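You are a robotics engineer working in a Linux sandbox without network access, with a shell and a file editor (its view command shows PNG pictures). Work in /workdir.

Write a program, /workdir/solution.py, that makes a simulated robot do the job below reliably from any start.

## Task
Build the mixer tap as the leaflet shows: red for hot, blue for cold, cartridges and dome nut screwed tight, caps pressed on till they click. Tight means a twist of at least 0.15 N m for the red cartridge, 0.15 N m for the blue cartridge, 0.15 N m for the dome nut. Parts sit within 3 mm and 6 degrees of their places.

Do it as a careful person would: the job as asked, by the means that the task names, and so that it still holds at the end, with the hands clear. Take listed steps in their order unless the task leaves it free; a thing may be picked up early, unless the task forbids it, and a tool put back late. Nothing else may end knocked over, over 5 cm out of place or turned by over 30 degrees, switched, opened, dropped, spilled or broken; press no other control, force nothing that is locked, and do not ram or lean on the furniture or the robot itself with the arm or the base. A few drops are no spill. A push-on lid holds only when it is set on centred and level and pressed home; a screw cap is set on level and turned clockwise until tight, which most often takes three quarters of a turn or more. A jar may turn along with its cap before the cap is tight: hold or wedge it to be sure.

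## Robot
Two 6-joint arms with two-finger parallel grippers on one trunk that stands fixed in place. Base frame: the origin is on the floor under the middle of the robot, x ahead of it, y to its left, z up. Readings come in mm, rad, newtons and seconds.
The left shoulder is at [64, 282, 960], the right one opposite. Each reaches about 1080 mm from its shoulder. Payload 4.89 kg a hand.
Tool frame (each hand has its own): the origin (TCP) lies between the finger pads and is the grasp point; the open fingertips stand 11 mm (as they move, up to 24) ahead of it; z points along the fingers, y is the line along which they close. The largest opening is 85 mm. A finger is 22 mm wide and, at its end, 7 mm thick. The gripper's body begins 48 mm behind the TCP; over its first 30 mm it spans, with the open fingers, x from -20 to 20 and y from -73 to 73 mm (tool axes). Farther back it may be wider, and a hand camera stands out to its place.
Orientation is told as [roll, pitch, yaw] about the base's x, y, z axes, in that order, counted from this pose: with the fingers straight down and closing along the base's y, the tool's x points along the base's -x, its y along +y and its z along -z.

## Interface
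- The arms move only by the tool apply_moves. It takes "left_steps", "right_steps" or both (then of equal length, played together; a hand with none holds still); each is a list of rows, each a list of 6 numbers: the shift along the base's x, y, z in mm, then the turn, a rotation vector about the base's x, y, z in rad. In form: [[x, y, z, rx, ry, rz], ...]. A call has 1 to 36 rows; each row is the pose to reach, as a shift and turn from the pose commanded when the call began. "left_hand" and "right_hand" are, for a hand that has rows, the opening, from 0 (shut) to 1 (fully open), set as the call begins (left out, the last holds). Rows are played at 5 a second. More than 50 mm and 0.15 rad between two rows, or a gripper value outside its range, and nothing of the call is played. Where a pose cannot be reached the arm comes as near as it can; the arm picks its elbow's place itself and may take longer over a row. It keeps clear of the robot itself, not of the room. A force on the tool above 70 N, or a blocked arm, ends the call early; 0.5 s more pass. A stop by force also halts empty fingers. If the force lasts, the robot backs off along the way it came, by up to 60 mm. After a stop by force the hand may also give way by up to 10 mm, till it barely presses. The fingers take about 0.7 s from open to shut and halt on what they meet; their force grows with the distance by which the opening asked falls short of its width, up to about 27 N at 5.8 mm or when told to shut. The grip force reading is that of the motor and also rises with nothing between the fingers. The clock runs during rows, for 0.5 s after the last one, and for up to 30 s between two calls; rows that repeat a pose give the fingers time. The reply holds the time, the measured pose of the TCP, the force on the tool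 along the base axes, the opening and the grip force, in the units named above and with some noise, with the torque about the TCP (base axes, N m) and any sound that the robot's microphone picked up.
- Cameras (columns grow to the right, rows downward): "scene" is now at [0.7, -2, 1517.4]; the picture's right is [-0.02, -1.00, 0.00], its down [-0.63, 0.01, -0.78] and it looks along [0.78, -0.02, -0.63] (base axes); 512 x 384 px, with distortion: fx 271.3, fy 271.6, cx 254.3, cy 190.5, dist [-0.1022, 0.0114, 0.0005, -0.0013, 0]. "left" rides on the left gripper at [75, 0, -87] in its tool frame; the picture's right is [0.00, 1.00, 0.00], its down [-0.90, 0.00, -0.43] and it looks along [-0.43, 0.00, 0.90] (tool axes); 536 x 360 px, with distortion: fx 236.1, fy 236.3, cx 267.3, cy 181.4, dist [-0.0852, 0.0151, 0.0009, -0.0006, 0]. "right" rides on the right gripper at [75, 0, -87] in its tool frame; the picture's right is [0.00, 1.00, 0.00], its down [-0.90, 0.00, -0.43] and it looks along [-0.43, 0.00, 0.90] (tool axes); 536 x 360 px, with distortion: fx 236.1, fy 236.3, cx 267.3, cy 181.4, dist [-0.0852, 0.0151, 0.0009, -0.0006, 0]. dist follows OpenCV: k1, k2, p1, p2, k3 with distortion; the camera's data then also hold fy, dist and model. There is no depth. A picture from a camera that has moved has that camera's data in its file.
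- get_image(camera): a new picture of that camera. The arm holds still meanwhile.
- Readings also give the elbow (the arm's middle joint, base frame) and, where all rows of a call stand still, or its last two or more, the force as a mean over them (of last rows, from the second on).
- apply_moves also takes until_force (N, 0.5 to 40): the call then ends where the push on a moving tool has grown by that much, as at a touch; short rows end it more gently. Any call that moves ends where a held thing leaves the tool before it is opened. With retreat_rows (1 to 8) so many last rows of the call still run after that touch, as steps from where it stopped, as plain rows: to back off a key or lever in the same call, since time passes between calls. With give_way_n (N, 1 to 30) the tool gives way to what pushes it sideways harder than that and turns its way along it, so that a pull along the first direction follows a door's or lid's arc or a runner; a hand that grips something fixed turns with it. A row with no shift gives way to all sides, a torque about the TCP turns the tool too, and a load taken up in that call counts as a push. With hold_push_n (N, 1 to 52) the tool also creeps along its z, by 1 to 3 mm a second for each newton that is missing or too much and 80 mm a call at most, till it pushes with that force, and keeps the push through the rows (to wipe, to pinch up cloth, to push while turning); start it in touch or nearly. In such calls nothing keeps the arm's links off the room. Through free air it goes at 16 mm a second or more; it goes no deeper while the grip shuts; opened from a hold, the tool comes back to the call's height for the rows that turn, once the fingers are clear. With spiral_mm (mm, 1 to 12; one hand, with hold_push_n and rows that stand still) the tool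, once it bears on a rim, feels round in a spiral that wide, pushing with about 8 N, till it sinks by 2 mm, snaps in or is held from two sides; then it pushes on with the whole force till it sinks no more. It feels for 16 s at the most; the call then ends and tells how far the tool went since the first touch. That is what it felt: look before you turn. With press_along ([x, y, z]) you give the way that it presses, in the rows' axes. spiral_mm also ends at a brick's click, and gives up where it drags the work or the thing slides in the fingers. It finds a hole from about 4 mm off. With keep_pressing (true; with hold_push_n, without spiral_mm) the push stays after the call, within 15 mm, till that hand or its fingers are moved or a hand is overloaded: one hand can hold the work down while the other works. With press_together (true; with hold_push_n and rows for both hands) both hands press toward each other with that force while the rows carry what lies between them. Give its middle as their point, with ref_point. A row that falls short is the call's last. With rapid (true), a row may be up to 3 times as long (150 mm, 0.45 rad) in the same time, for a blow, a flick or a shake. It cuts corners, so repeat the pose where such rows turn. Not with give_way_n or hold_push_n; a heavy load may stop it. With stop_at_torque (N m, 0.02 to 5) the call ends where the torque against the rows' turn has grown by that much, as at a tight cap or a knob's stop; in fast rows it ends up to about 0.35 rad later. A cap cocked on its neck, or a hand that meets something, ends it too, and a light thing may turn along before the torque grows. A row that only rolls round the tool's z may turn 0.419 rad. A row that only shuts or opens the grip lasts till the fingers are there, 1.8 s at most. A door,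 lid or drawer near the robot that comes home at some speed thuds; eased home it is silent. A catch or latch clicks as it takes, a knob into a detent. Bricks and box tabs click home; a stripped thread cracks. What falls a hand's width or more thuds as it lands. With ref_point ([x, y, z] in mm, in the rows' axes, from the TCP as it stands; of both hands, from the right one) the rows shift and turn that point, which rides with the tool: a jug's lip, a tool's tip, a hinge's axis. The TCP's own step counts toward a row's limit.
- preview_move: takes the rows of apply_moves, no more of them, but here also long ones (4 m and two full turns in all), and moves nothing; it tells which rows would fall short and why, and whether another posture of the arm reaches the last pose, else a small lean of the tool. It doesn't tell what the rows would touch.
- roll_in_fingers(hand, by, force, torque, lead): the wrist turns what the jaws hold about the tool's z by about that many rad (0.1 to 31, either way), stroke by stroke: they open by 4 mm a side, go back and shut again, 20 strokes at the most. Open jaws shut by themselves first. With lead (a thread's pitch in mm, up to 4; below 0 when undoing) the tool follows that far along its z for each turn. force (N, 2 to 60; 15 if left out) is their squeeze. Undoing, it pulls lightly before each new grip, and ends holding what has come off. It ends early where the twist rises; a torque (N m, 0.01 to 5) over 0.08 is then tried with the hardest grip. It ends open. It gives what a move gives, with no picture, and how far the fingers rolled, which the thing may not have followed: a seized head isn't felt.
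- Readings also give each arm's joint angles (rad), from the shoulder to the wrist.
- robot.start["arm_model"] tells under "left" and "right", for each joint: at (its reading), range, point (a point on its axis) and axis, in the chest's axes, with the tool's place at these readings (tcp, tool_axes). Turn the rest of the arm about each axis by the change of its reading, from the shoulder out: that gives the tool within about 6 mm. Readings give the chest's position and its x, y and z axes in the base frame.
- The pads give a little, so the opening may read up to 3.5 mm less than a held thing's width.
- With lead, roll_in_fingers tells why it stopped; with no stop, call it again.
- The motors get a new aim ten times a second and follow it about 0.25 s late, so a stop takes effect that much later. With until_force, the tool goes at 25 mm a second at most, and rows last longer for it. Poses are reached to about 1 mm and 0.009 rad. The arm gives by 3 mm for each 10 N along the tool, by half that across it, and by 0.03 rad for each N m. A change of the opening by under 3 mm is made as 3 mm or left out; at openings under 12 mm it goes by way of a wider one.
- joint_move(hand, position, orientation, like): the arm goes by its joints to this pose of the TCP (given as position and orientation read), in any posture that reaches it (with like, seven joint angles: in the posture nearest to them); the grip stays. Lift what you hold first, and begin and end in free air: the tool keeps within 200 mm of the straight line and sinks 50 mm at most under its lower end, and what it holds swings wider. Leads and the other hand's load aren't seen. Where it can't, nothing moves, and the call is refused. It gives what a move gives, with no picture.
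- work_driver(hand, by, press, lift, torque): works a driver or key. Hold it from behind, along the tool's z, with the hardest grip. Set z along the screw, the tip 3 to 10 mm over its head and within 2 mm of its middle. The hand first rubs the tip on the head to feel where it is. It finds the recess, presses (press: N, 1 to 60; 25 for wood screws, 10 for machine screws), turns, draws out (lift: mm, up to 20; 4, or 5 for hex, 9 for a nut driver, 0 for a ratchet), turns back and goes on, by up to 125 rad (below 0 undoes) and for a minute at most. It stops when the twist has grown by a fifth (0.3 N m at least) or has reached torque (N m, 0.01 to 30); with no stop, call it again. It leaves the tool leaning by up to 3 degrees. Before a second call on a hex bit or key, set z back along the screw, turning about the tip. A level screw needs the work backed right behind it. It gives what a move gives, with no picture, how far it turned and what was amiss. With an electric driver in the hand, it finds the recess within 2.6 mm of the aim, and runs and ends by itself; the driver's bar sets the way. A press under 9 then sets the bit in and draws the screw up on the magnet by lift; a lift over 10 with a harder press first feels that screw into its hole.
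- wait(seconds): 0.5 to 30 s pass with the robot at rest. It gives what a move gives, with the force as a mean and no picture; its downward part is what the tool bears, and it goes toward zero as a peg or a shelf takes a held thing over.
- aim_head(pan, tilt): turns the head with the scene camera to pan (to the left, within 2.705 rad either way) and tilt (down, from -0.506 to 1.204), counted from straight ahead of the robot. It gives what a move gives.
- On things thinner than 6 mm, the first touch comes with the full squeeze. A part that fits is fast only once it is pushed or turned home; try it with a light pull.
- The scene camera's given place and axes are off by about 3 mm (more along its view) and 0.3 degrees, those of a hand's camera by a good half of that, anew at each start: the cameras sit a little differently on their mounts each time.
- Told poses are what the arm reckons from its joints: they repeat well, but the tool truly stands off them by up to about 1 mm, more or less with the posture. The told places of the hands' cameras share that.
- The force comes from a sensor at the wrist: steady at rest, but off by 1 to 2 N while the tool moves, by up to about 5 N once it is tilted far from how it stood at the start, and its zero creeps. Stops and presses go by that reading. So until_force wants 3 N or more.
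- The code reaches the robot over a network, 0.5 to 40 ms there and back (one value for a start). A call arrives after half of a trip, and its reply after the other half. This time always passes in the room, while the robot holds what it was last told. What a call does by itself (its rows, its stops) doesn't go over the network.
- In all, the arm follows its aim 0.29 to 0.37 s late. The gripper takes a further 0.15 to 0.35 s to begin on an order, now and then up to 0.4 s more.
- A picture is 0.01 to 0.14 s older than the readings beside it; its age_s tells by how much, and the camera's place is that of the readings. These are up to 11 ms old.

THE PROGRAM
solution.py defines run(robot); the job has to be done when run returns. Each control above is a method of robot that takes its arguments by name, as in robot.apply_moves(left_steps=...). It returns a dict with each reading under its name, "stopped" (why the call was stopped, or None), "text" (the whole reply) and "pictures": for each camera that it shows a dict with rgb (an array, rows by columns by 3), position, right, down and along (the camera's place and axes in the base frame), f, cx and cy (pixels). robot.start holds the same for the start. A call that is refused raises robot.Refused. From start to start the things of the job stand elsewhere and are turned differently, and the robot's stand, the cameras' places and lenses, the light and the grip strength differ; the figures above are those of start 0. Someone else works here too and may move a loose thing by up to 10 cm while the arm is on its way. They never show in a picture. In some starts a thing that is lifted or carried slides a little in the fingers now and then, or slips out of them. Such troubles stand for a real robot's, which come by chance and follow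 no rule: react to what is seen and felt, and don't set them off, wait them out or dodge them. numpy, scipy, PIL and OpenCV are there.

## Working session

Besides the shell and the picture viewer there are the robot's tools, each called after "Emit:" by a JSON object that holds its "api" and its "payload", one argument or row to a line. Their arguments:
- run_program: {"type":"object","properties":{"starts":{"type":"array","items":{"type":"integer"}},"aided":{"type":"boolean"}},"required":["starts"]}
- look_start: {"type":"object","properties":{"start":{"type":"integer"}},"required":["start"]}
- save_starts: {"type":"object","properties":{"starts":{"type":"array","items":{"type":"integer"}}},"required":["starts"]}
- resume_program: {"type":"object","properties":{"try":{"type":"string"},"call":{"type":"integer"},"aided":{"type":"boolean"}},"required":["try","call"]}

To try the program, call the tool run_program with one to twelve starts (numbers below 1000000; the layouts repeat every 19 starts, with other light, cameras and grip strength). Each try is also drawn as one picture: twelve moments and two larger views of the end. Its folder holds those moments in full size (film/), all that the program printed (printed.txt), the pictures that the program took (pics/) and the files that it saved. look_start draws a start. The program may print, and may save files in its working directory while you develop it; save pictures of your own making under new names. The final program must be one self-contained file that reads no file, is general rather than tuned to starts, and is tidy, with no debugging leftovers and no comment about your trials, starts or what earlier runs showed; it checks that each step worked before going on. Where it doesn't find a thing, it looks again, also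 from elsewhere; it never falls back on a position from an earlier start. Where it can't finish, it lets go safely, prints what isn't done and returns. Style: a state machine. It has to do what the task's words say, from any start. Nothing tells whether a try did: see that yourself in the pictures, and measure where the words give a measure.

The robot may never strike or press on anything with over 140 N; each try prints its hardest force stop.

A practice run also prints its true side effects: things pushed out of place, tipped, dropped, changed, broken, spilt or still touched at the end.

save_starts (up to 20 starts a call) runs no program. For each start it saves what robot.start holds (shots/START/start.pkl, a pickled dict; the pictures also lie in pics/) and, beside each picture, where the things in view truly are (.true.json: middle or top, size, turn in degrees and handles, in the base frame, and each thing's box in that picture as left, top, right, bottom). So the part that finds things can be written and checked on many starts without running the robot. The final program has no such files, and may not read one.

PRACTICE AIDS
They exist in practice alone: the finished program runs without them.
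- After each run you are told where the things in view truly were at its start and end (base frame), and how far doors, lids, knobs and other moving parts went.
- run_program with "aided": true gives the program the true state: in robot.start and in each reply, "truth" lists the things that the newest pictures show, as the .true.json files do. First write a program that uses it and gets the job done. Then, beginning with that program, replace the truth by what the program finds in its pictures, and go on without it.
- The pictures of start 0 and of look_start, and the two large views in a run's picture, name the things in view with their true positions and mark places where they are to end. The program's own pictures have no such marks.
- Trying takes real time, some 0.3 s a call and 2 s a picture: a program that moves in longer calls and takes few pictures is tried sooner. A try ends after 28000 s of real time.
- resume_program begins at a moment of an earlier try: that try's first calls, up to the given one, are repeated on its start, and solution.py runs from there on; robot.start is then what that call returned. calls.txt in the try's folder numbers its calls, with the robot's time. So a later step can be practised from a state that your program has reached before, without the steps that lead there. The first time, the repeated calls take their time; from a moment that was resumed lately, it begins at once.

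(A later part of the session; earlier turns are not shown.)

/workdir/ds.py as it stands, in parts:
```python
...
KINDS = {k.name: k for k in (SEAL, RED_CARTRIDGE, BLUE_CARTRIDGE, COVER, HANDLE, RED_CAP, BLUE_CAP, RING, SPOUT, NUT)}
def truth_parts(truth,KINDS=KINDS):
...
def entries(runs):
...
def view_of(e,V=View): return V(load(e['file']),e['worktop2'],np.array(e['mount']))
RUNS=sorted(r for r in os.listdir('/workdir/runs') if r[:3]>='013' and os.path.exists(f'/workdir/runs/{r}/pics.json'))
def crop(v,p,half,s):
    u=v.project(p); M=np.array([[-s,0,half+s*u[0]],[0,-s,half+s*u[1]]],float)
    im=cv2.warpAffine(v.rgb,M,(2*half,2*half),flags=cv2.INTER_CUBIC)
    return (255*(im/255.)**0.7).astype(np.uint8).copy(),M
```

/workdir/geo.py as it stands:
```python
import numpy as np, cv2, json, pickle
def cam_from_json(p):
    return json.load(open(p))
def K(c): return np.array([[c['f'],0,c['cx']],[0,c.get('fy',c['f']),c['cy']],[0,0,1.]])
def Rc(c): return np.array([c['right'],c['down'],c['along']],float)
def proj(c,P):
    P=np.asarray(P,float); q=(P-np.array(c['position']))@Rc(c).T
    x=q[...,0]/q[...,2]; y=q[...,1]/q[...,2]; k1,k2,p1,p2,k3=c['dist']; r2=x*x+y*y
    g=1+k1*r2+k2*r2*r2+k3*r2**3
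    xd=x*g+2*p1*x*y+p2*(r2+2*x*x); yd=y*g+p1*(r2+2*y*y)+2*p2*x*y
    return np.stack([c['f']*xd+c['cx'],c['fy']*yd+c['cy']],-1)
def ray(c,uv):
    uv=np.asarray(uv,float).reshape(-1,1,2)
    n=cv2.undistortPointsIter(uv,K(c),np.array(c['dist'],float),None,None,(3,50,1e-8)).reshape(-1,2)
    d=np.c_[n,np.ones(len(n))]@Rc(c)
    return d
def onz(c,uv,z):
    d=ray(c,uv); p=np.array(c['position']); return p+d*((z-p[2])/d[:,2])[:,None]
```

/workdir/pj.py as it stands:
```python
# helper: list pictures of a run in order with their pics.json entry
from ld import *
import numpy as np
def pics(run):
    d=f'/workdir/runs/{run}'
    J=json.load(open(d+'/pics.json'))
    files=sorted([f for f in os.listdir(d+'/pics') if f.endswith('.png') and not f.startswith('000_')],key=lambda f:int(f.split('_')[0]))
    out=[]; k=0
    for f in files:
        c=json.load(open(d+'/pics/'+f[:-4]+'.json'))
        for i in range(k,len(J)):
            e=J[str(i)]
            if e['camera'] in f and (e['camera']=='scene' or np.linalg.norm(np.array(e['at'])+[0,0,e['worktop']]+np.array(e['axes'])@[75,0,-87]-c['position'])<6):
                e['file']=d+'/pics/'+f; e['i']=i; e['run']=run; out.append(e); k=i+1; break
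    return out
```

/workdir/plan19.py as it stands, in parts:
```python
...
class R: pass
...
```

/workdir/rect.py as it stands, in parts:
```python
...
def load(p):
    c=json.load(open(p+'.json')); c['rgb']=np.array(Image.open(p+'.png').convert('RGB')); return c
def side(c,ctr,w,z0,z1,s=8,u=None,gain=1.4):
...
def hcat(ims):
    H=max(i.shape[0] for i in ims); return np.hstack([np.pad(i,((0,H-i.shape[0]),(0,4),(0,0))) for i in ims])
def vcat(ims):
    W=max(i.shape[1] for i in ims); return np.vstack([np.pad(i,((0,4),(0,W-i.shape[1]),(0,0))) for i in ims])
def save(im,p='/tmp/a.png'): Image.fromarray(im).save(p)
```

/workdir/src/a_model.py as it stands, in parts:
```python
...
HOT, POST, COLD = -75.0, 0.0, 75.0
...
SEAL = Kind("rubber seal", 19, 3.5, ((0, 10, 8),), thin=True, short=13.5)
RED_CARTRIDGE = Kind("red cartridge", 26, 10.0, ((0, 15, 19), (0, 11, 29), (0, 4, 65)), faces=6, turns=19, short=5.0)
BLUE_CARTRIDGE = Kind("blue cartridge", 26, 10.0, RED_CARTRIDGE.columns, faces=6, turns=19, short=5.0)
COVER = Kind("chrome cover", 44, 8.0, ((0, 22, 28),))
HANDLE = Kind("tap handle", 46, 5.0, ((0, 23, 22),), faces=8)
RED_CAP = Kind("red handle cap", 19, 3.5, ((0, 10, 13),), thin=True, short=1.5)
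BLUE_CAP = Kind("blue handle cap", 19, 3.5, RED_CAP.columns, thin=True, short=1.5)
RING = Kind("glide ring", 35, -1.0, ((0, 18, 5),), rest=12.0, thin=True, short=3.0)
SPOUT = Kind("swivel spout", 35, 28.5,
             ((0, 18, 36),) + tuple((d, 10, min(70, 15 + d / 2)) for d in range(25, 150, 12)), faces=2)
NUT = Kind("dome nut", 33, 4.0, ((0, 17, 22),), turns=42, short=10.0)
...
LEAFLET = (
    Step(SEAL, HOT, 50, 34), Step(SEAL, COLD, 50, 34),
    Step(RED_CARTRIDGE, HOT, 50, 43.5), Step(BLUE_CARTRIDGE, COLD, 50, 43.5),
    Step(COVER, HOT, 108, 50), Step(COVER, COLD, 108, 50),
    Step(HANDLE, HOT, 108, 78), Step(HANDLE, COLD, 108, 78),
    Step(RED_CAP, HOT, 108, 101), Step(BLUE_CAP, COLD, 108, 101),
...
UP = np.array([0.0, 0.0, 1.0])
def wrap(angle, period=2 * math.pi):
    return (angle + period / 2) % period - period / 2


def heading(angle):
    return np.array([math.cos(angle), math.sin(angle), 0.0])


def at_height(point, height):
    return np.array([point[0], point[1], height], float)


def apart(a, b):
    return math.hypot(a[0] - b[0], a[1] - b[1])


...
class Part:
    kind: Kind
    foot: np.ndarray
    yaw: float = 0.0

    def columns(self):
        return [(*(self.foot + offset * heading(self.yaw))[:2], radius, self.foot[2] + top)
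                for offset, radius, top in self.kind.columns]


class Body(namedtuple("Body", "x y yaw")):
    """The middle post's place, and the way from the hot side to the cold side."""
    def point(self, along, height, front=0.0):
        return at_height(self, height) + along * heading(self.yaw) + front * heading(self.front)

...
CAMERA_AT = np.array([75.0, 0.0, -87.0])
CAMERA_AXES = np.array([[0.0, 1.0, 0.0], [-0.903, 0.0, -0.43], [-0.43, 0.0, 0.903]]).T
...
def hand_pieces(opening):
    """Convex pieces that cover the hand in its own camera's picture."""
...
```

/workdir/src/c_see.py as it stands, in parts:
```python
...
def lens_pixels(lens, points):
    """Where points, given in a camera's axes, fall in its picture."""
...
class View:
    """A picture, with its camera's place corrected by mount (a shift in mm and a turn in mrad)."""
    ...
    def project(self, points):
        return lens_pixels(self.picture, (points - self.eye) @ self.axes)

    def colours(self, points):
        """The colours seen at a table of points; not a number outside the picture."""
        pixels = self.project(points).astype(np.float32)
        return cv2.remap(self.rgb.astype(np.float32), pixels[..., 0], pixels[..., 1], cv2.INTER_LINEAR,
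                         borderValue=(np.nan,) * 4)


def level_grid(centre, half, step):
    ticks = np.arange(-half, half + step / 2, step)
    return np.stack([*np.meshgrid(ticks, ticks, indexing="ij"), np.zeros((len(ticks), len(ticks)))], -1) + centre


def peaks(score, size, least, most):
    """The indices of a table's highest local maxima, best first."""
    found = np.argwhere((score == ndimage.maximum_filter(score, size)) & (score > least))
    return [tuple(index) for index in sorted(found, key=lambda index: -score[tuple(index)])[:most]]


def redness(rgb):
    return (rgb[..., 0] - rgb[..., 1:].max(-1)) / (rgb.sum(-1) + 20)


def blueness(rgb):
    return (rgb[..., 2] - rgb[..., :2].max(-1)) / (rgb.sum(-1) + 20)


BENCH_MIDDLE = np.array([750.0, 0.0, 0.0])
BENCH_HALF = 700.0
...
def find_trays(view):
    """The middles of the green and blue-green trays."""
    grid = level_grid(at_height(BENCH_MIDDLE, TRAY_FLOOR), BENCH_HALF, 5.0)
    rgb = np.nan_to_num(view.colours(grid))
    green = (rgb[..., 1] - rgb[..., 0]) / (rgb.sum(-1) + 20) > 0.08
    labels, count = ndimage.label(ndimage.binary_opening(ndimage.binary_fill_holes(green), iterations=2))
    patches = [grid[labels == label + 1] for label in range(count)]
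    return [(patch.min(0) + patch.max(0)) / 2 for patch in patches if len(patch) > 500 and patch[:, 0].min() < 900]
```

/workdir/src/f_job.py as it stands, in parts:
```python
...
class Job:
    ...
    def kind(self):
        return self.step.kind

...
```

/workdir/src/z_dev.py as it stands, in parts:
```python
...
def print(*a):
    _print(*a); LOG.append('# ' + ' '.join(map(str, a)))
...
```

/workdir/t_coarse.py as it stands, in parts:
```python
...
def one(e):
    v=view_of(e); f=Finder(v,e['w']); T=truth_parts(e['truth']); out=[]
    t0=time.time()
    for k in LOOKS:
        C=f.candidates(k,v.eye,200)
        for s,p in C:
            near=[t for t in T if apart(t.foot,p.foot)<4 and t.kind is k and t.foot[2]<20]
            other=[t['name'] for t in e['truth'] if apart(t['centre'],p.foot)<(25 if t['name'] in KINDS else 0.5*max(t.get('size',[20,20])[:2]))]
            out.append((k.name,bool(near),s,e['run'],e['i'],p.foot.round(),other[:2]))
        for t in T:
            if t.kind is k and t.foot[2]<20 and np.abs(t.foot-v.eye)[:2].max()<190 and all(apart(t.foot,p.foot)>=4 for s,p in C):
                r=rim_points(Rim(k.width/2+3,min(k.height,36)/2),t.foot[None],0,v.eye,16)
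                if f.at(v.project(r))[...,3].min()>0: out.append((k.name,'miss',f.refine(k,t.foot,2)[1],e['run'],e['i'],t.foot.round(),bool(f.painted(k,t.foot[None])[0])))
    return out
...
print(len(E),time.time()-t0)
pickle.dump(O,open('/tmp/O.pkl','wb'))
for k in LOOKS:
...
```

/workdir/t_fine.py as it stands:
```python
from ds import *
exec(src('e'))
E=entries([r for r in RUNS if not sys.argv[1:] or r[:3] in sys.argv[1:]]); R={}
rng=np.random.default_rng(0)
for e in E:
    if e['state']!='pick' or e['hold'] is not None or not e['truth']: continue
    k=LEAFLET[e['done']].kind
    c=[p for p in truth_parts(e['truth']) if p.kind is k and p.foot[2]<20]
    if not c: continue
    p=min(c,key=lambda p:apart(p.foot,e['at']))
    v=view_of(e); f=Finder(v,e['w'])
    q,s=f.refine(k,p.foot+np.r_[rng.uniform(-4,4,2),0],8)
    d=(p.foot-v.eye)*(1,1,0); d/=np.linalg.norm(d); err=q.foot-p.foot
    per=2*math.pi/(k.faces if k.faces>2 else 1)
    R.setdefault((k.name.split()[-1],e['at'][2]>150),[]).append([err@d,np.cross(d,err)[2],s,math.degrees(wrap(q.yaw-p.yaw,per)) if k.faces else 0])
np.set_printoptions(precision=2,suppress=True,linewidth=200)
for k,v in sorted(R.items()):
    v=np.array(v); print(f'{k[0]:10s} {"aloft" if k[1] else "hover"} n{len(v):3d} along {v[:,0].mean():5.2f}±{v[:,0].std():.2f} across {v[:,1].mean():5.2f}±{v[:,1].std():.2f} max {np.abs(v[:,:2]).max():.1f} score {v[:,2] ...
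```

View /workdir/runs/014_start0/film.png

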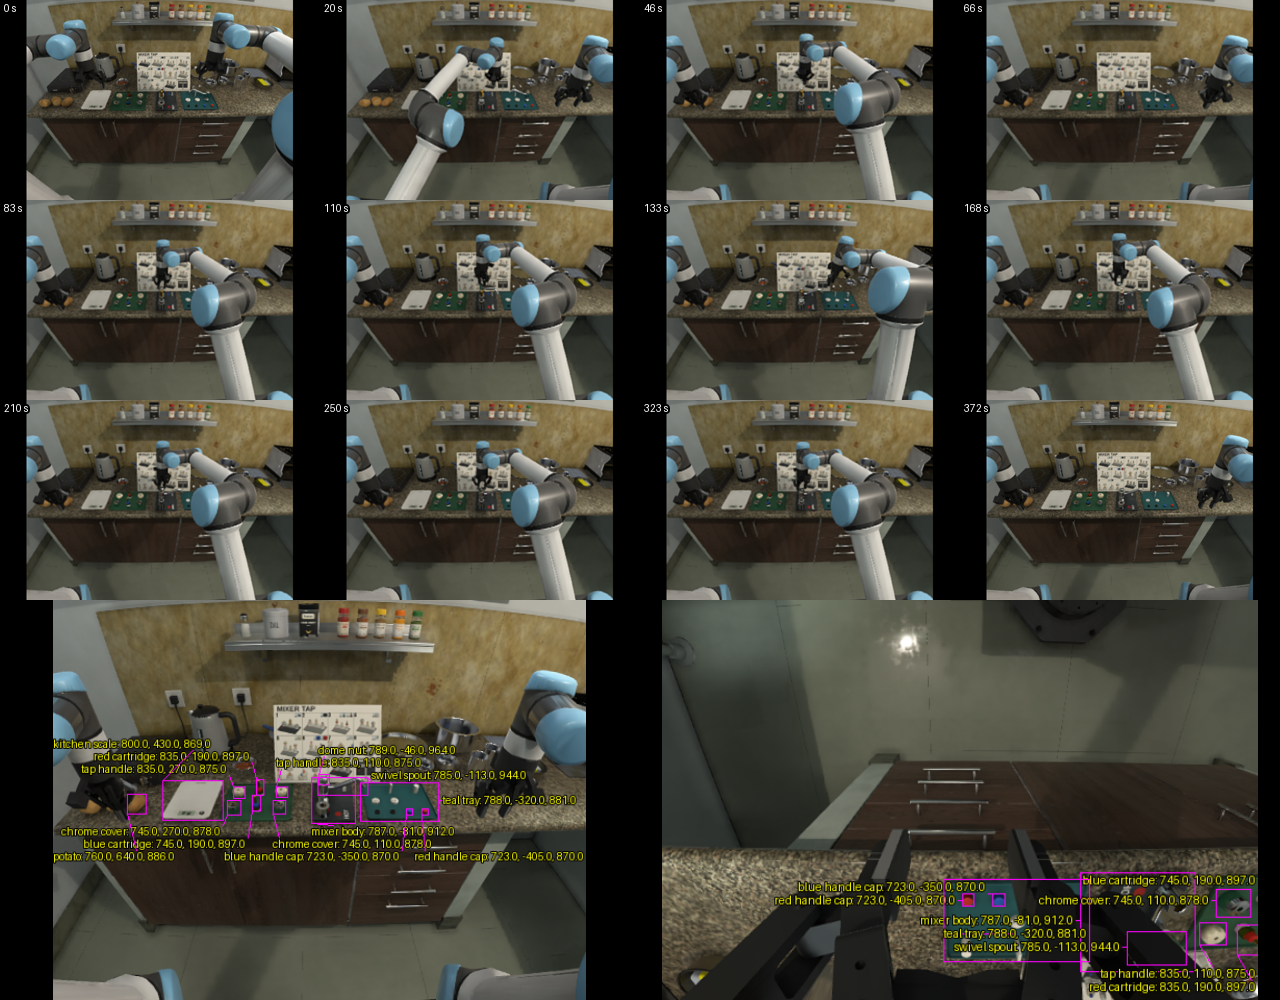

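```bash
cd /workdir && python - <<'E'
from ds import *
for r in RUNS:
    T={}
    for e in pics(r):
        for x in e['truth'] or []: T.setdefault(x['name'],x)
    L=T['mixer tap leaflet']; B=T['mixer body']; 
    print(r,'leaf',L['centre'],L['size'],L['yaw'],L.get('tilt'),'body',B['centre'][:2],B['yaw'],'trays',[T[n]['centre'][:2] for n in('green tray','teal tray') if n in T])
print([(n,x['centre'],x.get('size')) for n,x in T.items() if x['centre'][2]>890 and x['centre'][0]<1150 and n not in KINDS])
print(T['green tray'],T['teal tray'])
from rect import hcat,vcat,save
ims=[]
for s in (0,2,3,7,13,15):
    st=pickle.load(open(f'/workdir/shots/{s}/start.pkl','rb')); v=View(st['pictures']['scene'],860)
    g=level_grid(np.array([850.,0,0]),600,3.0)[::-1,::-1][100:-100]
    ims.append(np.nan_to_num(v.colours(g)).astype(np.uint8))
save(vcat([hcat(ims[:3]),hcat(ims[3:])]))
E
```

```text
013_start0 leaf [1005.0, -70.0, 993.0] [420.0, 193.0, 265.0] -90.0 0 body [787.0, -81.0] -3.0 trays [[790.0, 190.0], [788.0, -320.0]]
013_start1 leaf [955.0, -20.0, 993.0] [420.0, 193.0, 265.0] -90.0 0 body [756.0, -18.0] -95.0 trays [[740.0, 240.0], [740.0, -280.0]]
013_start14 leaf [1005.0, 30.0, 993.0] [420.0, 193.0, 265.0] -90.0 0 body [798.0, 35.0] -92.0 trays [[790.0, 290.0], [789.0, -223.0]]
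013_start3 leaf [955.0, 80.0, 993.0] [420.0, 193.0, 265.0] -90.0 0 body [756.0, 78.0] -88.0 trays [[735.0, 333.0], [735.0, -186.0]]
013_start4 leaf [955.0, -120.0, 993.0] [420.0, 193.0, 265.0] -90.0 0 body [751.0, -113.0] -92.0 trays [[740.0, 140.0], [733.0, -396.0]]
013_start5 leaf [955.0, -70.0, 993.0] [420.0, 193.0, 265.0] -90.0 0 body [722.0, -67.0] -88.0 trays [[740.0, 190.0], [733.0, -342.0]]
014_start0 leaf [1005.0, -70.0, 993.0] [420.0, 193.0, 265.0] -90.0 0 body [787.0, -81.0] -3.0 trays [[790.0, 190.0], [788.0, -320.0]]
014_start14 leaf [1005.0, 30.0, 993.0] [420.0, 193.0, 265.0] -90.0 0 body [798.0, 35.0] -92.0 trays [[790.0, 290.0], [789.0, -223.0]]
014_start2 leaf [905.0, -70.0, 993.0] [420.0, 193.0, 265.0] -90.0 0 body [676.0, -74.0] -175.0 trays [[682.0, 201.0], [678.0, -323.0]]
014_start3 leaf [955.0, 80.0, 993.0] [420.0, 193.0, 265.0] -90.0 0 body [756.0, 78.0] -88.0 trays [[735.0, 333.0], [735.0, -186.0]]
[('mixer body', [756.0, 78.0, 912.0], [210.0, 150.0, 105.0]), ('mixer tap leaflet', [955.0, 80.0, 993.0], [420.0, 193.0, 265.0])]
{'name': 'green tray', 'centre': [735.0, 333.0, 866.0], 'size': [250.0, 205.0, 12.0], 'yaw': -89.0, 'tilt': 0, 'foot_top_z': [860.0, 872.0]} {'name': 'teal tray', 'centre': [735.0, -186.0, 881.0], 'size': [250.0, 205.0, 42.0], 'yaw': -92.0, 'tilt': 0, 'foot_top_z': [860.0, 902.0]}
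```

View /tmp/a.png

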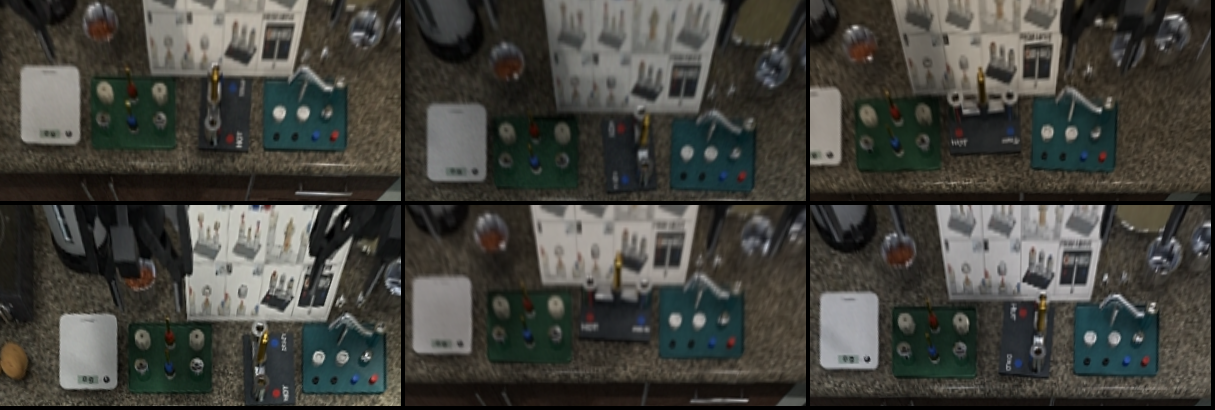

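```bash
cd /workdir && cat > src/e_parts.py <<'E'

# ---------------------------------------------------------------- finding parts


ROUND, FAR, NEAR = (0.0, math.pi), (0.0, 1.4), (math.pi, 1.4)
TUBE_RADIUS = 8.5
TUBE_SLOPE = 0.52
ZOOM = 3

# An edge that a part shows: a level circle or polygon, or only its arc on the far or the near side.
Rim = namedtuple("Rim", "radius height arc sides", defaults=(ROUND, 0))
# How a part looks: its edges, circles on it that have a certain paint, and the least edge score of a match.
Looks = namedtuple("Looks", "rims patches paint least")


def lift(rgb, ground):
    return np.log((rgb.sum(-1) + 20) / (ground.sum(-1) + 20))


def is_red(rgb, ground):
    return redness(rgb) > 0.16


def is_blue(rgb, ground):
    return blueness(rgb) > 0.08


def is_grey(rgb, ground):
    return (np.ptp(rgb, axis=-1) < 0.11 * (rgb.sum(-1) + 20)) & (greenness(rgb) < 0.055)


def is_mirror(rgb, ground):
    return is_grey(rgb, ground) & (lift(rgb, ground).std(-1, keepdims=True) > 0.15)


def is_black(rgb, ground):
    return is_grey(rgb, ground) & (lift(rgb, ground) < -0.2)


def is_white(rgb, ground):
    return is_grey(rgb, ground) & (lift(rgb, ground) > 0.5)


def is_cream(rgb, ground):
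    return (blueness(rgb) < -0.025) & (blueness(rgb) > -0.16) & (redness(rgb) < 0.08) & (lift(rgb, ground) > 0.45)


CARTRIDGE_RIMS = (Rim(4.0, 64.5), Rim(10.6, 27.0, NEAR), Rim(13.2, 19.0, FAR, 6), Rim(13.0, 10.5, NEAR, 6))
CAP_RIMS = (Rim(9.7, 10.8), Rim(9.3, 0.0, NEAR))
CAP_PATCHES = (Rim(2, 13), Rim(6, 12))
LOOKS = {
    SEAL: Looks((Rim(4.3, 8.3), Rim(9.3, 7.3, FAR), Rim(9.5, 1.7, NEAR)), (Rim(7, 8),), is_black, 0.3),
    RED_CARTRIDGE: Looks(CARTRIDGE_RIMS, (Rim(8, 28),), is_red, 0.26),
    BLUE_CARTRIDGE: Looks(CARTRIDGE_RIMS, (Rim(8, 28),), is_blue, 0.26),
    COVER: Looks((Rim(5.2, 28.0), Rim(19.8, 26.5)), (Rim(12, 27),), is_grey, 0.42),
    HANDLE: Looks((Rim(4.7, 22.2), Rim(20.3, 20.7, FAR, 8), Rim(22.4, 10.7, NEAR, 8)), (Rim(12, 21),), is_cream, 0.42),
    RED_CAP: Looks(CAP_RIMS, CAP_PATCHES, is_red, 0.32),
    BLUE_CAP: Looks(CAP_RIMS, CAP_PATCHES, is_blue, 0.32),
    RING: Looks((Rim(17.9, 4.7, FAR), Rim(17.6, -0.3, NEAR), Rim(10.6, 5.0)), (Rim(14, 5),), is_white, 0.42),
    SPOUT: Looks((Rim(17.6, 36.0), Rim(11.8, 36.0)), (Rim(14.5, 36),), is_grey, 0.2),
    NUT: Looks((Rim(12.8, 17.7, FAR), Rim(14.3, 14.8)), (Rim(3, 22), Rim(8, 19)), is_mirror, 0.25),
}


def rim_points(rim, feet, yaws, eye, count):
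    """Points along a rim for each of some feet and yaws."""
    middle, half = rim.arc
    away = np.arctan2(feet[:, 1] - eye[1], feet[:, 0] - eye[0])[:, None]
    angles = away + middle + np.linspace(-half, half, int(count * half / math.pi), endpoint=rim.arc != ROUND)
    radii = rim.radius / (np.cos(wrap(angles - np.reshape(yaws, (-1, 1)), 2 * math.pi / rim.sides)) if rim.sides else 1)
    return feet[:, None] + np.stack([radii * np.cos(angles), radii * np.sin(angles), 0 * angles + rim.height], -1)


def tube_lines(foot, yaws, eye):
    """The two outlines of the spout's arm for each of some yaws."""
    offsets = np.linspace(35, 110, 16)[:, None]
    ways = np.array([heading(yaw) for yaw in yaws])[:, None] + TUBE_SLOPE * UP
    axis = foot + UP + offsets * ways
    across = np.cross(axis - eye, ways)
    across *= TUBE_RADIUS / np.linalg.norm(across, axis=-1, keepdims=True)
    return [axis + across, axis - across]


class Finder:
    """Matches the parts' edges and paints against a hand camera's picture, leaving out the hand itself."""

    def __init__(self, view, opening):
        self.view = view
        tone = np.log(cv2.resize(view.rgb, None, fx=ZOOM, fy=ZOOM, interpolation=cv2.INTER_CUBIC) + np.float32(15))
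        tone = cv2.GaussianBlur(tone, (0, 0), 0.75 * ZOOM)
        dx, dy = (cv2.Sobel(tone, -1, *order, scale=ZOOM / 8) for order in ((1, 0), (0, 1)))
        free = np.ones(tone.shape[:2], np.float32)
        for piece in hand_pieces(opening):
            corners = lens_pixels(view.picture, (piece - CAMERA_AT) @ CAMERA_AXES)
            cv2.fillConvexPoly(free, cv2.convexHull(np.int32(corners * ZOOM + 1)), 0)
        free[[0, -1]], free[:, [0, -1]] = 0, 0
        self.slopes = np.dstack([(dx * dx).mean(-1), (dx * dy).mean(-1), (dy * dy).mean(-1), free]) * free[..., None]

    def at(self, pixels):
        column, row = np.moveaxis((pixels * ZOOM + ZOOM / 2).astype(int), -1, 0)
        return self.slopes[row.clip(0, self.slopes.shape[0] - 1), column.clip(0, self.slopes.shape[1] - 1)]

    def shows(self, points):
        return self.at(self.view.project(points))[..., 3] > 0

    def edge_score(self, lines):
        """How well the picture's edges run along all of some lines: near 0 for chance, and 1 at best."""
        scores = []
        for line in lines:
            pixels = self.view.project(line)
            xx, xy, yy, free = np.moveaxis(self.at(pixels), -1, 0)
            tx, ty = np.moveaxis(np.gradient(pixels, axis=-2), -1, 0)
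            along = np.abs(xx * tx * tx + 2 * xy * tx * ty + yy * ty * ty) / (tx * tx + ty * ty + 1e-9)
            along, across = np.sqrt(along), np.sqrt(np.abs(xx + yy - along))
            scores.append(((across - along) / (across + along + 0.1)).mean(-1) / np.maximum(free.mean(-1), 0.6))
        return 0.7 * np.mean(scores, axis=0) + 0.3 * np.min(scores, axis=0)

    def score(self, kind, feet, yaws=None, count=48):
        """The edge score of a part at each of some feet; without yaws its polygons count as circles."""
        rims = [rim._replace(radius=rim.radius * 1.04, sides=0) if rim.sides and yaws is None else rim
                for rim in LOOKS[kind].rims]
        return self.edge_score([rim_points(rim, feet, yaws, self.view.eye, count) for rim in rims])

    def colours(self, rims, feet, count=8):
        pixels = self.view.project(np.hstack([rim_points(rim, feet, 0.0, self.view.eye, count) for rim in rims]))
        column, row = np.moveaxis((pixels + 0.5).astype(int), -1, 0)
        height, width, _ = self.view.rgb.shape
        return self.view.rgb[row.clip(0, height - 1), column.clip(0, width - 1)].astype(float)

    def ground(self, kind, feet):
        return self.colours([Rim(kind.width / 2 + 9, 0)], feet, 12)

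    def painted(self, kind, feet):
        looks = LOOKS[kind]
        ground = np.median(self.ground(kind, feet), axis=1, keepdims=True)
        return looks.paint(self.colours(looks.patches, feet), ground).mean(-1) > 0.6

    def best_yaw(self, kind, foot):
        """The yaw that fits a part at foot best, and its score."""
        if kind is SPOUT:
            yaws = np.radians(np.arange(0, 360, 0.5))
            scores = self.edge_score(tube_lines(foot, yaws, self.view.eye))
        else:
            yaws = np.radians(np.arange(0, 360 / kind.faces))
            scores = self.score(kind, np.tile(foot, (len(yaws), 1)), yaws, 96)
        return yaws[np.argmax(scores)], scores.max()

    def refine(self, kind, foot, reach):
        """The best match for a part within reach of foot."""
        yaw = None
        for half, step in ((reach, 1.0), (1.2, 0.2)):
            feet = level_grid(foot, half, step).reshape(-1, 3)
            scores = self.score(kind, feet, yaw)
            foot = feet[np.argmax(scores)]
            yaw = self.best_yaw(kind, foot)[0] if kind.faces else 0.0
        return Part(kind, foot, yaw, scores.max())

    def candidates(self, kind, centre, half):
        """The likeliest matches for a kind of part around centre."""
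        grid, looks = level_grid(centre, half, 2.0), LOOKS[kind]
        feet, scores = grid.reshape(-1, 3), np.zeros(grid.shape[:2])
        tried = np.flatnonzero(self.shows(feet + looks.patches[0].height * UP))
        tried = tried[self.painted(kind, feet[tried])]
        scores.flat[tried] = self.score(kind, feet[tried], count=24)
        found = [self.refine(kind, grid[index], 2.0) for index in peaks(scores, 7, 0.5 * looks.least, 8)]
        return [part for part in found if part.score > looks.least]
E
python - <<'E'
def sub(f,a,b):
    s=open(f).read(); assert a in s,(f,a); open(f,'w').write(s.replace(a,b))
sub('/workdir/src/a_model.py','''    yaw: float = 0.0

    def columns''','''    yaw: float = 0.0
    score: float = 0.0

    def columns''')
sub('/workdir/src/c_see.py','''BENCH_MIDDLE =''','''def greenness(rgb):
    return (rgb[..., 1] - rgb[..., 0]) / (rgb.sum(-1) + 20)


BENCH_MIDDLE =''')
sub('/workdir/src/c_see.py','''(rgb[..., 1] - rgb[..., 0]) / (rgb.sum(-1) + 20) > 0.08''','greenness(rgb) > 0.08')
sub('/workdir/t_fine.py','q,s=f.refine(k,p.foot+np.r_[rng.uniform(-4,4,2),0],8)','q=f.refine(k,p.foot+np.r_[rng.uniform(-4,4,2),0],8); s=q.score')
sub('/workdir/t_coarse.py','C=f.candidates(k,v.eye,200)','C=[(p.score,p) for p in f.candidates(k,at_height(v.eye,k.rest),200)]')
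sub('/workdir/t_coarse.py','f.refine(k,t.foot,2)[1]','f.refine(k,t.foot,2).score')
sub('/workdir/t_coarse.py','p.foot.round(),other[:2]))','p.foot.round(),other[:2],round(f.best_yaw(k,p.foot)[1],2) if k is SPOUT else ""))')
E
cat >> t_coarse.py <<'E'
print('tube true',sorted((round(float(o[2]),2),float(o[-1])) for o in O if o[0]==SPOUT.name and o[1] is True))
print('tube false',sorted(((float(o[-1]),round(float(o[2]),2),o[-2][:1]) for o in O if o[0]==SPOUT.name and o[1] is False),reverse=True)[:12])
E
python t_coarse.py
cat > t_hand.py <<'E'
from ds import *
exec(src('e'))
E=entries([r for r in RUNS if not sys.argv[1:] or r[:3] in sys.argv[1:]]); R={}
for e in E:
    if not e['truth'] or e['done']>=14: continue
    st=LEAFLET[e['done']]; k=st.kind
    c=[p for p in truth_parts(e['truth']) if p.kind is k]
    if not c: continue
    p=min(c,key=lambda p:np.linalg.norm(p.foot-e['at']))
    if p.tilt>8: continue
    if e['hold'] is not None: foot=np.array(e['at'])+np.array(e['axes'])@e['hold']; tag='hand '+('first' if e['state']=='pick' else 'later')
    elif e['state']=='check': foot=Body(*e['body']).point(st.place,st.seat); tag='seat'
    else: continue
    v=view_of(e); f=Finder(v,e['w'])
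    dz=np.arange(-10,10.1,0.25); feet=foot+dz[:,None]*UP
    s=f.score(k,feet); i=np.argmax(s)
    R.setdefault((tag,k.name.split()[-1]),[]).append([feet[i,2]-p.foot[2],s[i],f.painted(k,feet[i][None])[0]])
for k,v in sorted(R.items()):
    v=np.array(v); print(f'{k[0]:10s} {k[1]:10s} n{len(v):3d} dz {np.median(v[:,0]):5.2f}±{v[:,0].std():.2f} [{v[:,0].min():.1f},{v[:,0].max():.1f}] score {v[:,1].min():.2f}/{v[:,1].mean():.2f} painted {v[:,2].mean():.2f}')
E
python t_hand.py
```

```text
47 35.353403091430664
rubber seal true 40 [0.42 0.44 0.49] false 5 miss 0
     False 0.34 013_start5 49 [662. 379.   4.] [] 
     False 0.32 014_start3 10 [661. 532.   4.] [] 
     False 0.31 013_start3 10 [663. 533.   4.] [] 
red cartridge true 12 [0.35 0.35 0.39] false 0 miss 0
blue cartridge true 13 [0.31 0.37 0.4 ] false 0 miss 2
     miss 0.26 013_start0 30 [745. 190.   4.] True
     miss 0.26 013_start5 30 [695. 190.   4.] True
chrome cover true 32 [0.58 0.61 0.66] false 39 miss 0
     False 0.51 013_start5 30 [781. 267.   4.] ['tap handle', 'green tray'] 
     False 0.51 014_start3 10 [780. 255.   4.] ['tap handle', 'green tray'] 
     False 0.51 014_start0 9 [835. 111.   4.] ['tap handle', 'green tray'] 
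tap handle true 39 [0.53 0.57 0.64] false 0 miss 0
red handle cap true 21 [0.44 0.45 0.51] false 15 miss 0
     False 0.35 013_start3 42 [735. 150.   4.] ['mixer body'] 
     False 0.35 013_start3 10 [784. 332.   4.] ['red cartridge', 'green tray'] 
     False 0.35 013_start14 43 [782. 110.   4.] ['mixer body'] 
blue handle cap true 25 [0.35 0.4  0.45] false 10 miss 0
     False 0.42 014_start2 10 [637. 202.   4.] ['blue cartridge', 'green tray'] 
     False 0.4 013_start5 10 [695. 190.   4.] ['blue cartridge', 'green tray'] 
     False 0.39 013_start0 10 [745. 189.   4.] ['blue cartridge', 'green tray'] 
glide ring true 44 [0.53 0.57 0.63] false 0 miss 0
swivel spout true 18 [0.26 0.34 0.39] false 120 miss 0
     False 0.48 013_start14 11 [ 781. -151.    4.] ['glide ring', 'teal tray'] 0.09
     False 0.47 013_start1 12 [ 724. -257.    4.] ['glide ring', 'teal tray'] 0.08
     False 0.47 014_start14 11 [ 780. -151.    4.] ['glide ring', 'teal tray'] 0.09
dome nut true 26 [0.3  0.35 0.41] false 239 miss 0
     False 0.71 013_start14 43 [740. 283.   4.] ['green tray'] 
     False 0.71 013_start3 42 [687. 328.   4.] ['green tray'] 
     False 0.68 013_start14 43 [826. 283.   4.] ['green tray'] 
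tube true [(0.26, 0.33), (0.31, 0.4), (0.35, 0.29), (0.35, 0.37), (0.35, 0.39), (0.36, 0.34), (0.36, 0.36), (0.37, 0.32), (0.38, 0.39), (0.39, 0.35), (0.39, 0.39), (0.4, 0.4), (0.41, 0.1), (0.42, 0.37), (0.46, 0.42), (0.46, 0.43), (0.58, 0.4), (0.6, 0.51)]
tube false [(0.35, 0.21, []), (0.3, 0.22, []), (0.29, 0.2, ['mixer body']), (0.28, 0.22, ['mixer body']), (0.26, 0.27, ['mixer body']), (0.25, 0.26, ['mixer body']), (0.25, 0.25, ['mixer body']), (0.25, 0.24, ['mixer body']), (0.24, 0.21, ['mixer body']), (0.23, 0.21, ['mixer body']), (0.22, 0.23, ['mixer body']), (0.21, 0.22, ['mixer body'])]
hand first cap        n 10 dz  0.13±1.27 [-1.5,2.5] score 0.24/0.32 painted 1.00
hand first cartridge  n 10 dz -6.87±3.88 [-10.0,-0.2] score 0.06/0.12 painted 1.00
hand first cover      n 10 dz  0.13±0.77 [-1.2,1.2] score 0.38/0.46 painted 1.00
hand first handle     n 10 dz -0.13±0.78 [-1.5,0.5] score 0.31/0.42 painted 0.70
hand first nut        n  4 dz  3.50±1.07 [1.2,4.0] score 0.19/0.24 painted 1.00
hand first ring       n 13 dz -0.75±1.08 [-2.0,1.2] score 0.39/0.46 painted 1.00
hand first seal       n 11 dz  0.25±1.07 [-1.3,2.3] score 0.15/0.22 painted 1.00
hand first spout      n  9 dz  0.25±0.80 [-2.0,0.8] score 0.25/0.36 painted 1.00
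hand later cap        n 20 dz -0.65±1.38 [-2.0,2.6] score 0.19/0.35 painted 1.00
hand later cartridge  n 20 dz -5.29±4.43 [-10.4,1.9] score 0.06/0.11 painted 1.00
hand later cover      n 20 dz  0.20±1.04 [-1.8,2.3] score 0.10/0.28 painted 1.00
hand later handle     n 20 dz  0.09±0.87 [-1.7,1.2] score 0.19/0.29 painted 0.70
hand later nut        n  8 dz -2.57±1.01 [-4.2,-1.1] score 0.11/0.18 painted 1.00
hand later ring       n 26 dz -0.40±0.88 [-2.4,1.2] score 0.23/0.34 painted 0.38
hand later seal       n 21 dz -0.45±2.20 [-3.4,7.4] score 0.11/0.19 painted 0.90
hand later spout      n  8 dz -1.09±1.41 [-2.0,1.8] score 0.23/0.36 painted 1.00
seat       cap        n 10 dz -0.75±0.28 [-1.2,-0.5] score 0.49/0.52 painted 1.00
seat       cartridge  n 10 dz -1.12±0.62 [-1.5,0.5] score 0.15/0.26 painted 1.00
seat       cover      n 10 dz  0.12±1.56 [-4.0,0.5] score 0.10/0.19 painted 1.00
seat       handle     n 10 dz -0.50±1.61 [-3.0,2.0] score 0.26/0.33 painted 1.00
seat       nut        n  4 dz -0.25±4.92 [-6.2,4.8] score 0.25/0.33 painted 1.00
seat       ring       n 13 dz -0.25±1.33 [-2.5,2.0] score 0.24/0.36 painted 1.00
seat       seal       n  9 dz  7.50±3.71 [-0.5,9.8] score 0.28/0.33 painted 1.00
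seat       spout      n  4 dz  4.62±0.69 [3.8,5.2] score 0.29/0.42 painted 1.00
```

```bash
cd /workdir && grep -l "pull False" runs/01*/log.txt; f=$(grep -l "pull False" runs/01*/log.txt | head -1); grep -B12 -A16 "pull False" $f | cut -c1-250
```

```text
runs/013_start14/log.txt
== carry 3 blue cartridge
130 t251.2 l 11r [66.7, -306.78, 105.9, -0.0, -0.0, -0.87]  > [807.3, -19.3, 1017.5] [0.0, -0.175, -0.344] F[0.3, 0.4, -0.7] T[-0.03, 0.07, 0.0] w25.8  
131 pic #33 blue cartridge [812.0, -21.0, 1015.0] yaw 130.0 tilt 0 rel [-4.5 -0.   3.3]
== insert 3 blue cartridge
132 t252.2 l 2r [20.0, -19.87, -0.11, 0.0, 0.0, -0.0]  > [827.7, -39.3, 1017.1] [0.0, -0.173, -0.352] F[0.1, 0.6, -1.1] T[-0.06, 0.0, -0.02] w25.8  
133 t253.8 l 5r [-0.09, 0.02, -65.2, -0.0, -0.0, 0.0]  > [827.0, -39.3, 951.9] [0.0, -0.174, -0.352] F[0.5, 0.0, -0.5] T[0.03, 0.06, 0.01] w25.8  
134 pic #34 blue cartridge [832.0, -41.0, 950.0] yaw 130.0 tilt 0 rel [-4.9  0.1  2.8]
135 t255.8 l 9r [0.05, 0.02, -10.52, -0.0, -0.0, 0.0] {'until_force': 5} > [826.8, -39.3, 944.2] [0.0, -0.174, -0.352] F[0.5, 0.2, -0.8] T[0.0, 0.06, -0.02] w25.8 stopped in row 7 (left hand): the force on the tool changed by as much as was asked; th
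# insert blue cartridge l 10 [-0.5 -0.1  0.9] START_THREAD
== start_thread 3 blue cartridge
136 t259.9 l 17r [5.74, 2.92, -0.36, -0.0, -0.0, -1.5] {'stop_at_torque': 0.15} > [832.6, -36.5, 943.8] [0.0, -0.176, -1.846] F[0.5, -0.1, -0.3] T[-0.02, 0.04, 0.01] w25.8  
137 t262.3 l 9r [0.06, -0.12, 4.96, -0.0, 0.0, 0.01] {'until_force': 4} > [833.0, -36.5, 948.7] [0.0, -0.176, -1.846] F[0.6, 0.5, -0.9] T[-0.07, 0.07, -0.01] w25.8  
# pull False 1.49
138 t264.3 l 9r [0.4, 0.0, -7.1, 0.0, 0.0, 0.0] {'until_force': 4} > [833.1, -36.7, 943.4] [-0.003, -0.18, -1.847] F[0.2, 0.8, 0.0] T[-0.07, 0.02, 0.02] w25.8 stopped in row 7 (left hand): the force on the tool changed by as much as was asked; the co
139 t265.5 l 1r [0.0, 0.0, 0.0, 0.0, 0.0, 0.0] {'left_hand': 0.49} > [833.1, -36.7, 944.2] [-0.002, -0.18, -1.847] F[0.8, 0.2, 0.3] T[-0.01, 0.11, 0.01] w42.2  
== screw 3 blue cartridge
140 t269.7 l 17r [-383.1, 456.7, 177.06, 0.17, 0.12, 1.84]  > [449.9, 420.3, 1120.8] [0.005, 0.005, 0.004] F[0.7, 0.1, -0.4] T[0.01, 0.09, 0.01] w42.2  
141 t273.2 r 14r [381.68, 379.12, -103.39, -0.0, 0.0, 0.32]  > [831.2, -40.7, 1016.6] [0.0, -0.005, 0.321] F[0.1, 0.4, 0.2] T[-0.07, 0.0, -0.01] w31.3  
142 pic #35 blue cartridge [832.0, -42.0, 940.0] yaw 44.0 tilt 0 rel [ 0.  -1.5 76.6]
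143 t274.9 r 2r [-1.43, -1.02, -0.07, -0.0, 0.0, 0.0] {'right_hand': 0.49} > [830.1, -41.1, 1016.3] [0.0, -0.005, 0.321] F[0.2, 0.3, -0.1] T[-0.07, 0.03, -0.01] w42.2  
144 t278.7 r 3r [0.02, -0.14, -74.79, -0.0, 0.0, 0.0] {'until_force': 6} > [830.2, -41.9, 941.6] [0.0, -0.005, 0.321] F[0.2, 0.6, -0.4] T[-0.1, 0.04, 0.01] w42.2  
145 t282.5 r 16r [-0.0, 0.02, -0.02, -0.0, 0.0, 2.02]  > [830.6, -41.9, 941.1] [0.005, -0.002, 2.342] F[0.5, 0.3, -0.4] T[-0.06, 0.07, 0.01] w42.2  
146 t284.6 r 1r [0.0, 0.0, 0.0, 0.0, 0.0, 0.0] {'right_hand': 0.0} > [831.0, -41.5, 941.0] [0.004, -0.002, 2.342] F[1.3, 1.9, -0.2] T[-0.03, 0.05, 0.0] w25.8  
147 t291.2 r 30r [-0.08, 0.02, -0.64, -0.0, -0.0, -3.0] {'stop_at_torque': 0.13} > [831.5, -41.8, 940.6] [0.0, 0.0, -0.653] F[4.6, 2.4, -0.4] T[-0.12, 0.09, 0.04] w25.8  
148 t296.0 r 21r [0.0, 0.0, -0.46, -0.0, 0.0, -1.94] {'stop_at_torque': 0.13} > [830.7, -41.7, 940.3] [0.0, 0.002, -2.6] F[4.8, 2.1, 0.1] T[-0.04, 0.02, 0.02] w25.8  
149 t297.7 r 1r [0.0, 0.0, 0.0, 0.0, 0.0, 0.0] {'right_hand': 0.49} > [830.8, -41.7, 940.4] [0.0, 0.002, -2.6] F[0.5, 0.3, 0.1] T[-0.05, 0.05, 0.0] w42.2  
# stroke 6.44 False 0.02
150 t302.5 r 21r [0.0, 0.0, 0.0, 0.0, -0.0, 2.93]  > [830.1, -41.7, 939.4] [0.003, 0.0, 0.339] F[0.6, 0.3, 0.3] T[-0.06, 0.09, 0.0] w42.2  
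151 t306.8 r 18r [0.0, 0.0, 0.0, -0.0, 0.0, 2.3]  > [830.4, -41.8, 939.6] [0.005, -0.002, 2.639] F[0.3, 0.1, 0.1] T[-0.02, 0.04, -0.01] w42.2  
```

```bash
cd /workdir && python - <<'E'
def sub(f,a,b):
    s=open(f).read(); assert a in s,(f,a); open(f,'w').write(s.replace(a,b))
sub('/workdir/src/e_parts.py','''    return is_grey(rgb, ground) & (lift(rgb, ground).std(-1, keepdims=True) > 0.15)''','''    return is_grey(rgb, ground) & (lift(rgb, ground) > 0.15) & (lift(rgb, ground).std(-1, keepdims=True) > 0.13)''')
sub('/workdir/src/e_parts.py','is_red, 0.26','is_red, 0.2')
sub('/workdir/src/e_parts.py','is_blue, 0.26','is_blue, 0.2')
E
cat > t_bore.py <<'E'
from ds import *
exec(src('e'))
E=entries([r for r in RUNS if r[:3]!='014']); R={0:[],1:[]}
for e in E:
    if e['done']>2 or e['state'] not in('carry','check') : continue
    b=Body(*e['body']); v=view_of(e); f=Finder(v,e['w'])
    for i,place in enumerate((HOT,COLD)):
        full=e['done']>i or (e['done']==i and e['state']=='check')
        if e['done']==2 and e['state']=='check' and i==0: continue
        foot=b.point(place,34)
        if not f.shows(rim_points(Rim(14,14),foot[None],0,v.eye,12)).all() or apart(foot,v.eye)>0.62*(v.eye[2]-42): continue
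        c=f.colours([Rim(7,8,FAR)],foot[None],24)[0]; g=np.median(f.colours([Rim(7,0)],b.point(0,12,60)[None])[0],0)
        R[int(full)].append([np.median(-blueness(c)),np.median(c.mean(-1)),np.median(lift(c,g)),np.median((c[:,0]-c[:,2]))])
np.set_printoptions(precision=2,suppress=True,linewidth=200)
for k,v in R.items(): v=np.array(v); print(k,len(v)); print(np.sort(v,0).T)
E
python t_bore.py; python t_coarse.py | grep -A4 -E "nut true|cartridge true"
```

```text
0 10
[[ 0.29  0.31  0.32  0.33  0.33  0.34  0.34  0.34  0.35  0.36]
 [39.33 46.5  46.67 49.17 49.83 51.5  53.17 53.83 57.83 58.5 ]
 [-0.39 -0.33 -0.22 -0.21 -0.16 -0.12 -0.05 -0.05 -0.03 -0.02]
 [48.5  49.5  50.5  51.5  54.5  54.5  56.5  60.5  62.   66.  ]]
1 16
[[-0.01  0.    0.01  0.01  0.01  0.01  0.02  0.02  0.02  0.02  0.02  0.02  0.03  0.04  0.05  0.05]
 [14.33 14.5  14.83 17.17 17.83 17.83 18.67 19.   19.33 20.83 21.   21.67 23.17 24.5  28.67 42.17]
 [-1.24 -1.2  -1.06 -1.04 -0.98 -0.97 -0.96 -0.95 -0.93 -0.91 -0.86 -0.79 -0.69 -0.67 -0.52 -0.26]
 [-1.    0.    0.    0.5   0.5   1.    1.    1.    1.    1.5   1.5   1.5   2.5   3.    4.    5.  ]]
red cartridge true 12 [0.35 0.35 0.39] false 1 miss 0
     False 0.2 013_start5 30 [778. -10.   4.] ['mixer body'] 
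blue cartridge true 15 [0.26 0.28 0.39] false 2 miss 0
     False 0.21 013_start1 10 [ 679. -307.    4.] ['blue handle cap', 'teal tray'] 
     False 0.21 013_start0 11 [ 728. -346.    4.] ['blue handle cap', 'teal tray'] 
chrome cover true 32 [0.58 0.61 0.66] false 39 miss 0
     False 0.51 013_start5 30 [781. 267.   4.] ['tap handle', 'green tray'] 
--
dome nut true 26 [0.3  0.35 0.41] false 213 miss 0
     False 0.71 013_start14 43 [740. 283.   4.] ['green tray'] 
     False 0.71 013_start3 42 [687. 328.   4.] ['green tray'] 
     False 0.68 013_start14 43 [826. 283.   4.] ['green tray'] 
tube true [(0.26, 0.33), (0.31, 0.4), (0.35, 0.29), (0.35, 0.37), (0.35, 0.39), (0.36, 0.34), (0.36, 0.36), (0.37, 0.32), (0.38, 0.39), (0.39, 0.35), (0.39, 0.39), (0.4, 0.4), (0.41, 0.1), (0.42, 0.37), (0.46, 0.42), (0.46, 0.43), (0.58, 0.4), (0.6, 0.51)]
```

```bash
cd /workdir && python - <<'E'
from ds import *
from rect import hcat,vcat,save
O=pickle.load(open('/tmp/O.pkl','rb'))
F=sorted([o for o in O if o[0]=='dome nut' and o[1] is False],key=lambda o:-o[2])
from collections import Counter
print(Counter((tuple(o[6][:1]),round(o[2]*10)) for o in F).most_common(40))
E={(e['run'],e['i']):e for e in entries(RUNS)}
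G=[o for o in F if not o[6] or o[6][0] not in KINDS and o[6][0]!='mixer body']
ims=[]
for o in G[::max(1,len(G)//30)][:30]:
    im=crop(view_of(E[o[3],o[4]]),o[5]+15*UP,60,2.5)[0]; cv2.putText(im,f'{o[2]:.2f}',(2,12),0,0.4,(255,255,0)); ims.append(im)
save(vcat([hcat(ims[i:i+10]) for i in range(0,len(ims),10)]))
E
```

```text
[((('chrome cover',), 3), 51), ((('tap handle',), 3), 43), ((('glide ring',), 4), 28), ((('glide ring',), 5), 23), ((('chrome cover',), 4), 12), ((('teal tray',), 4), 11), (((), 3), 10), ((('mixer body',), 3), 9), ((('teal tray',), 3), 8), ((('green tray',), 7), 4), ((('teal tray',), 7), 4), ((('teal tray',), 5), 4), ((('teaspoon',), 3), 3), ((('teal tray',), 6), 2), ((('tap handle',), 4), 1)]
```

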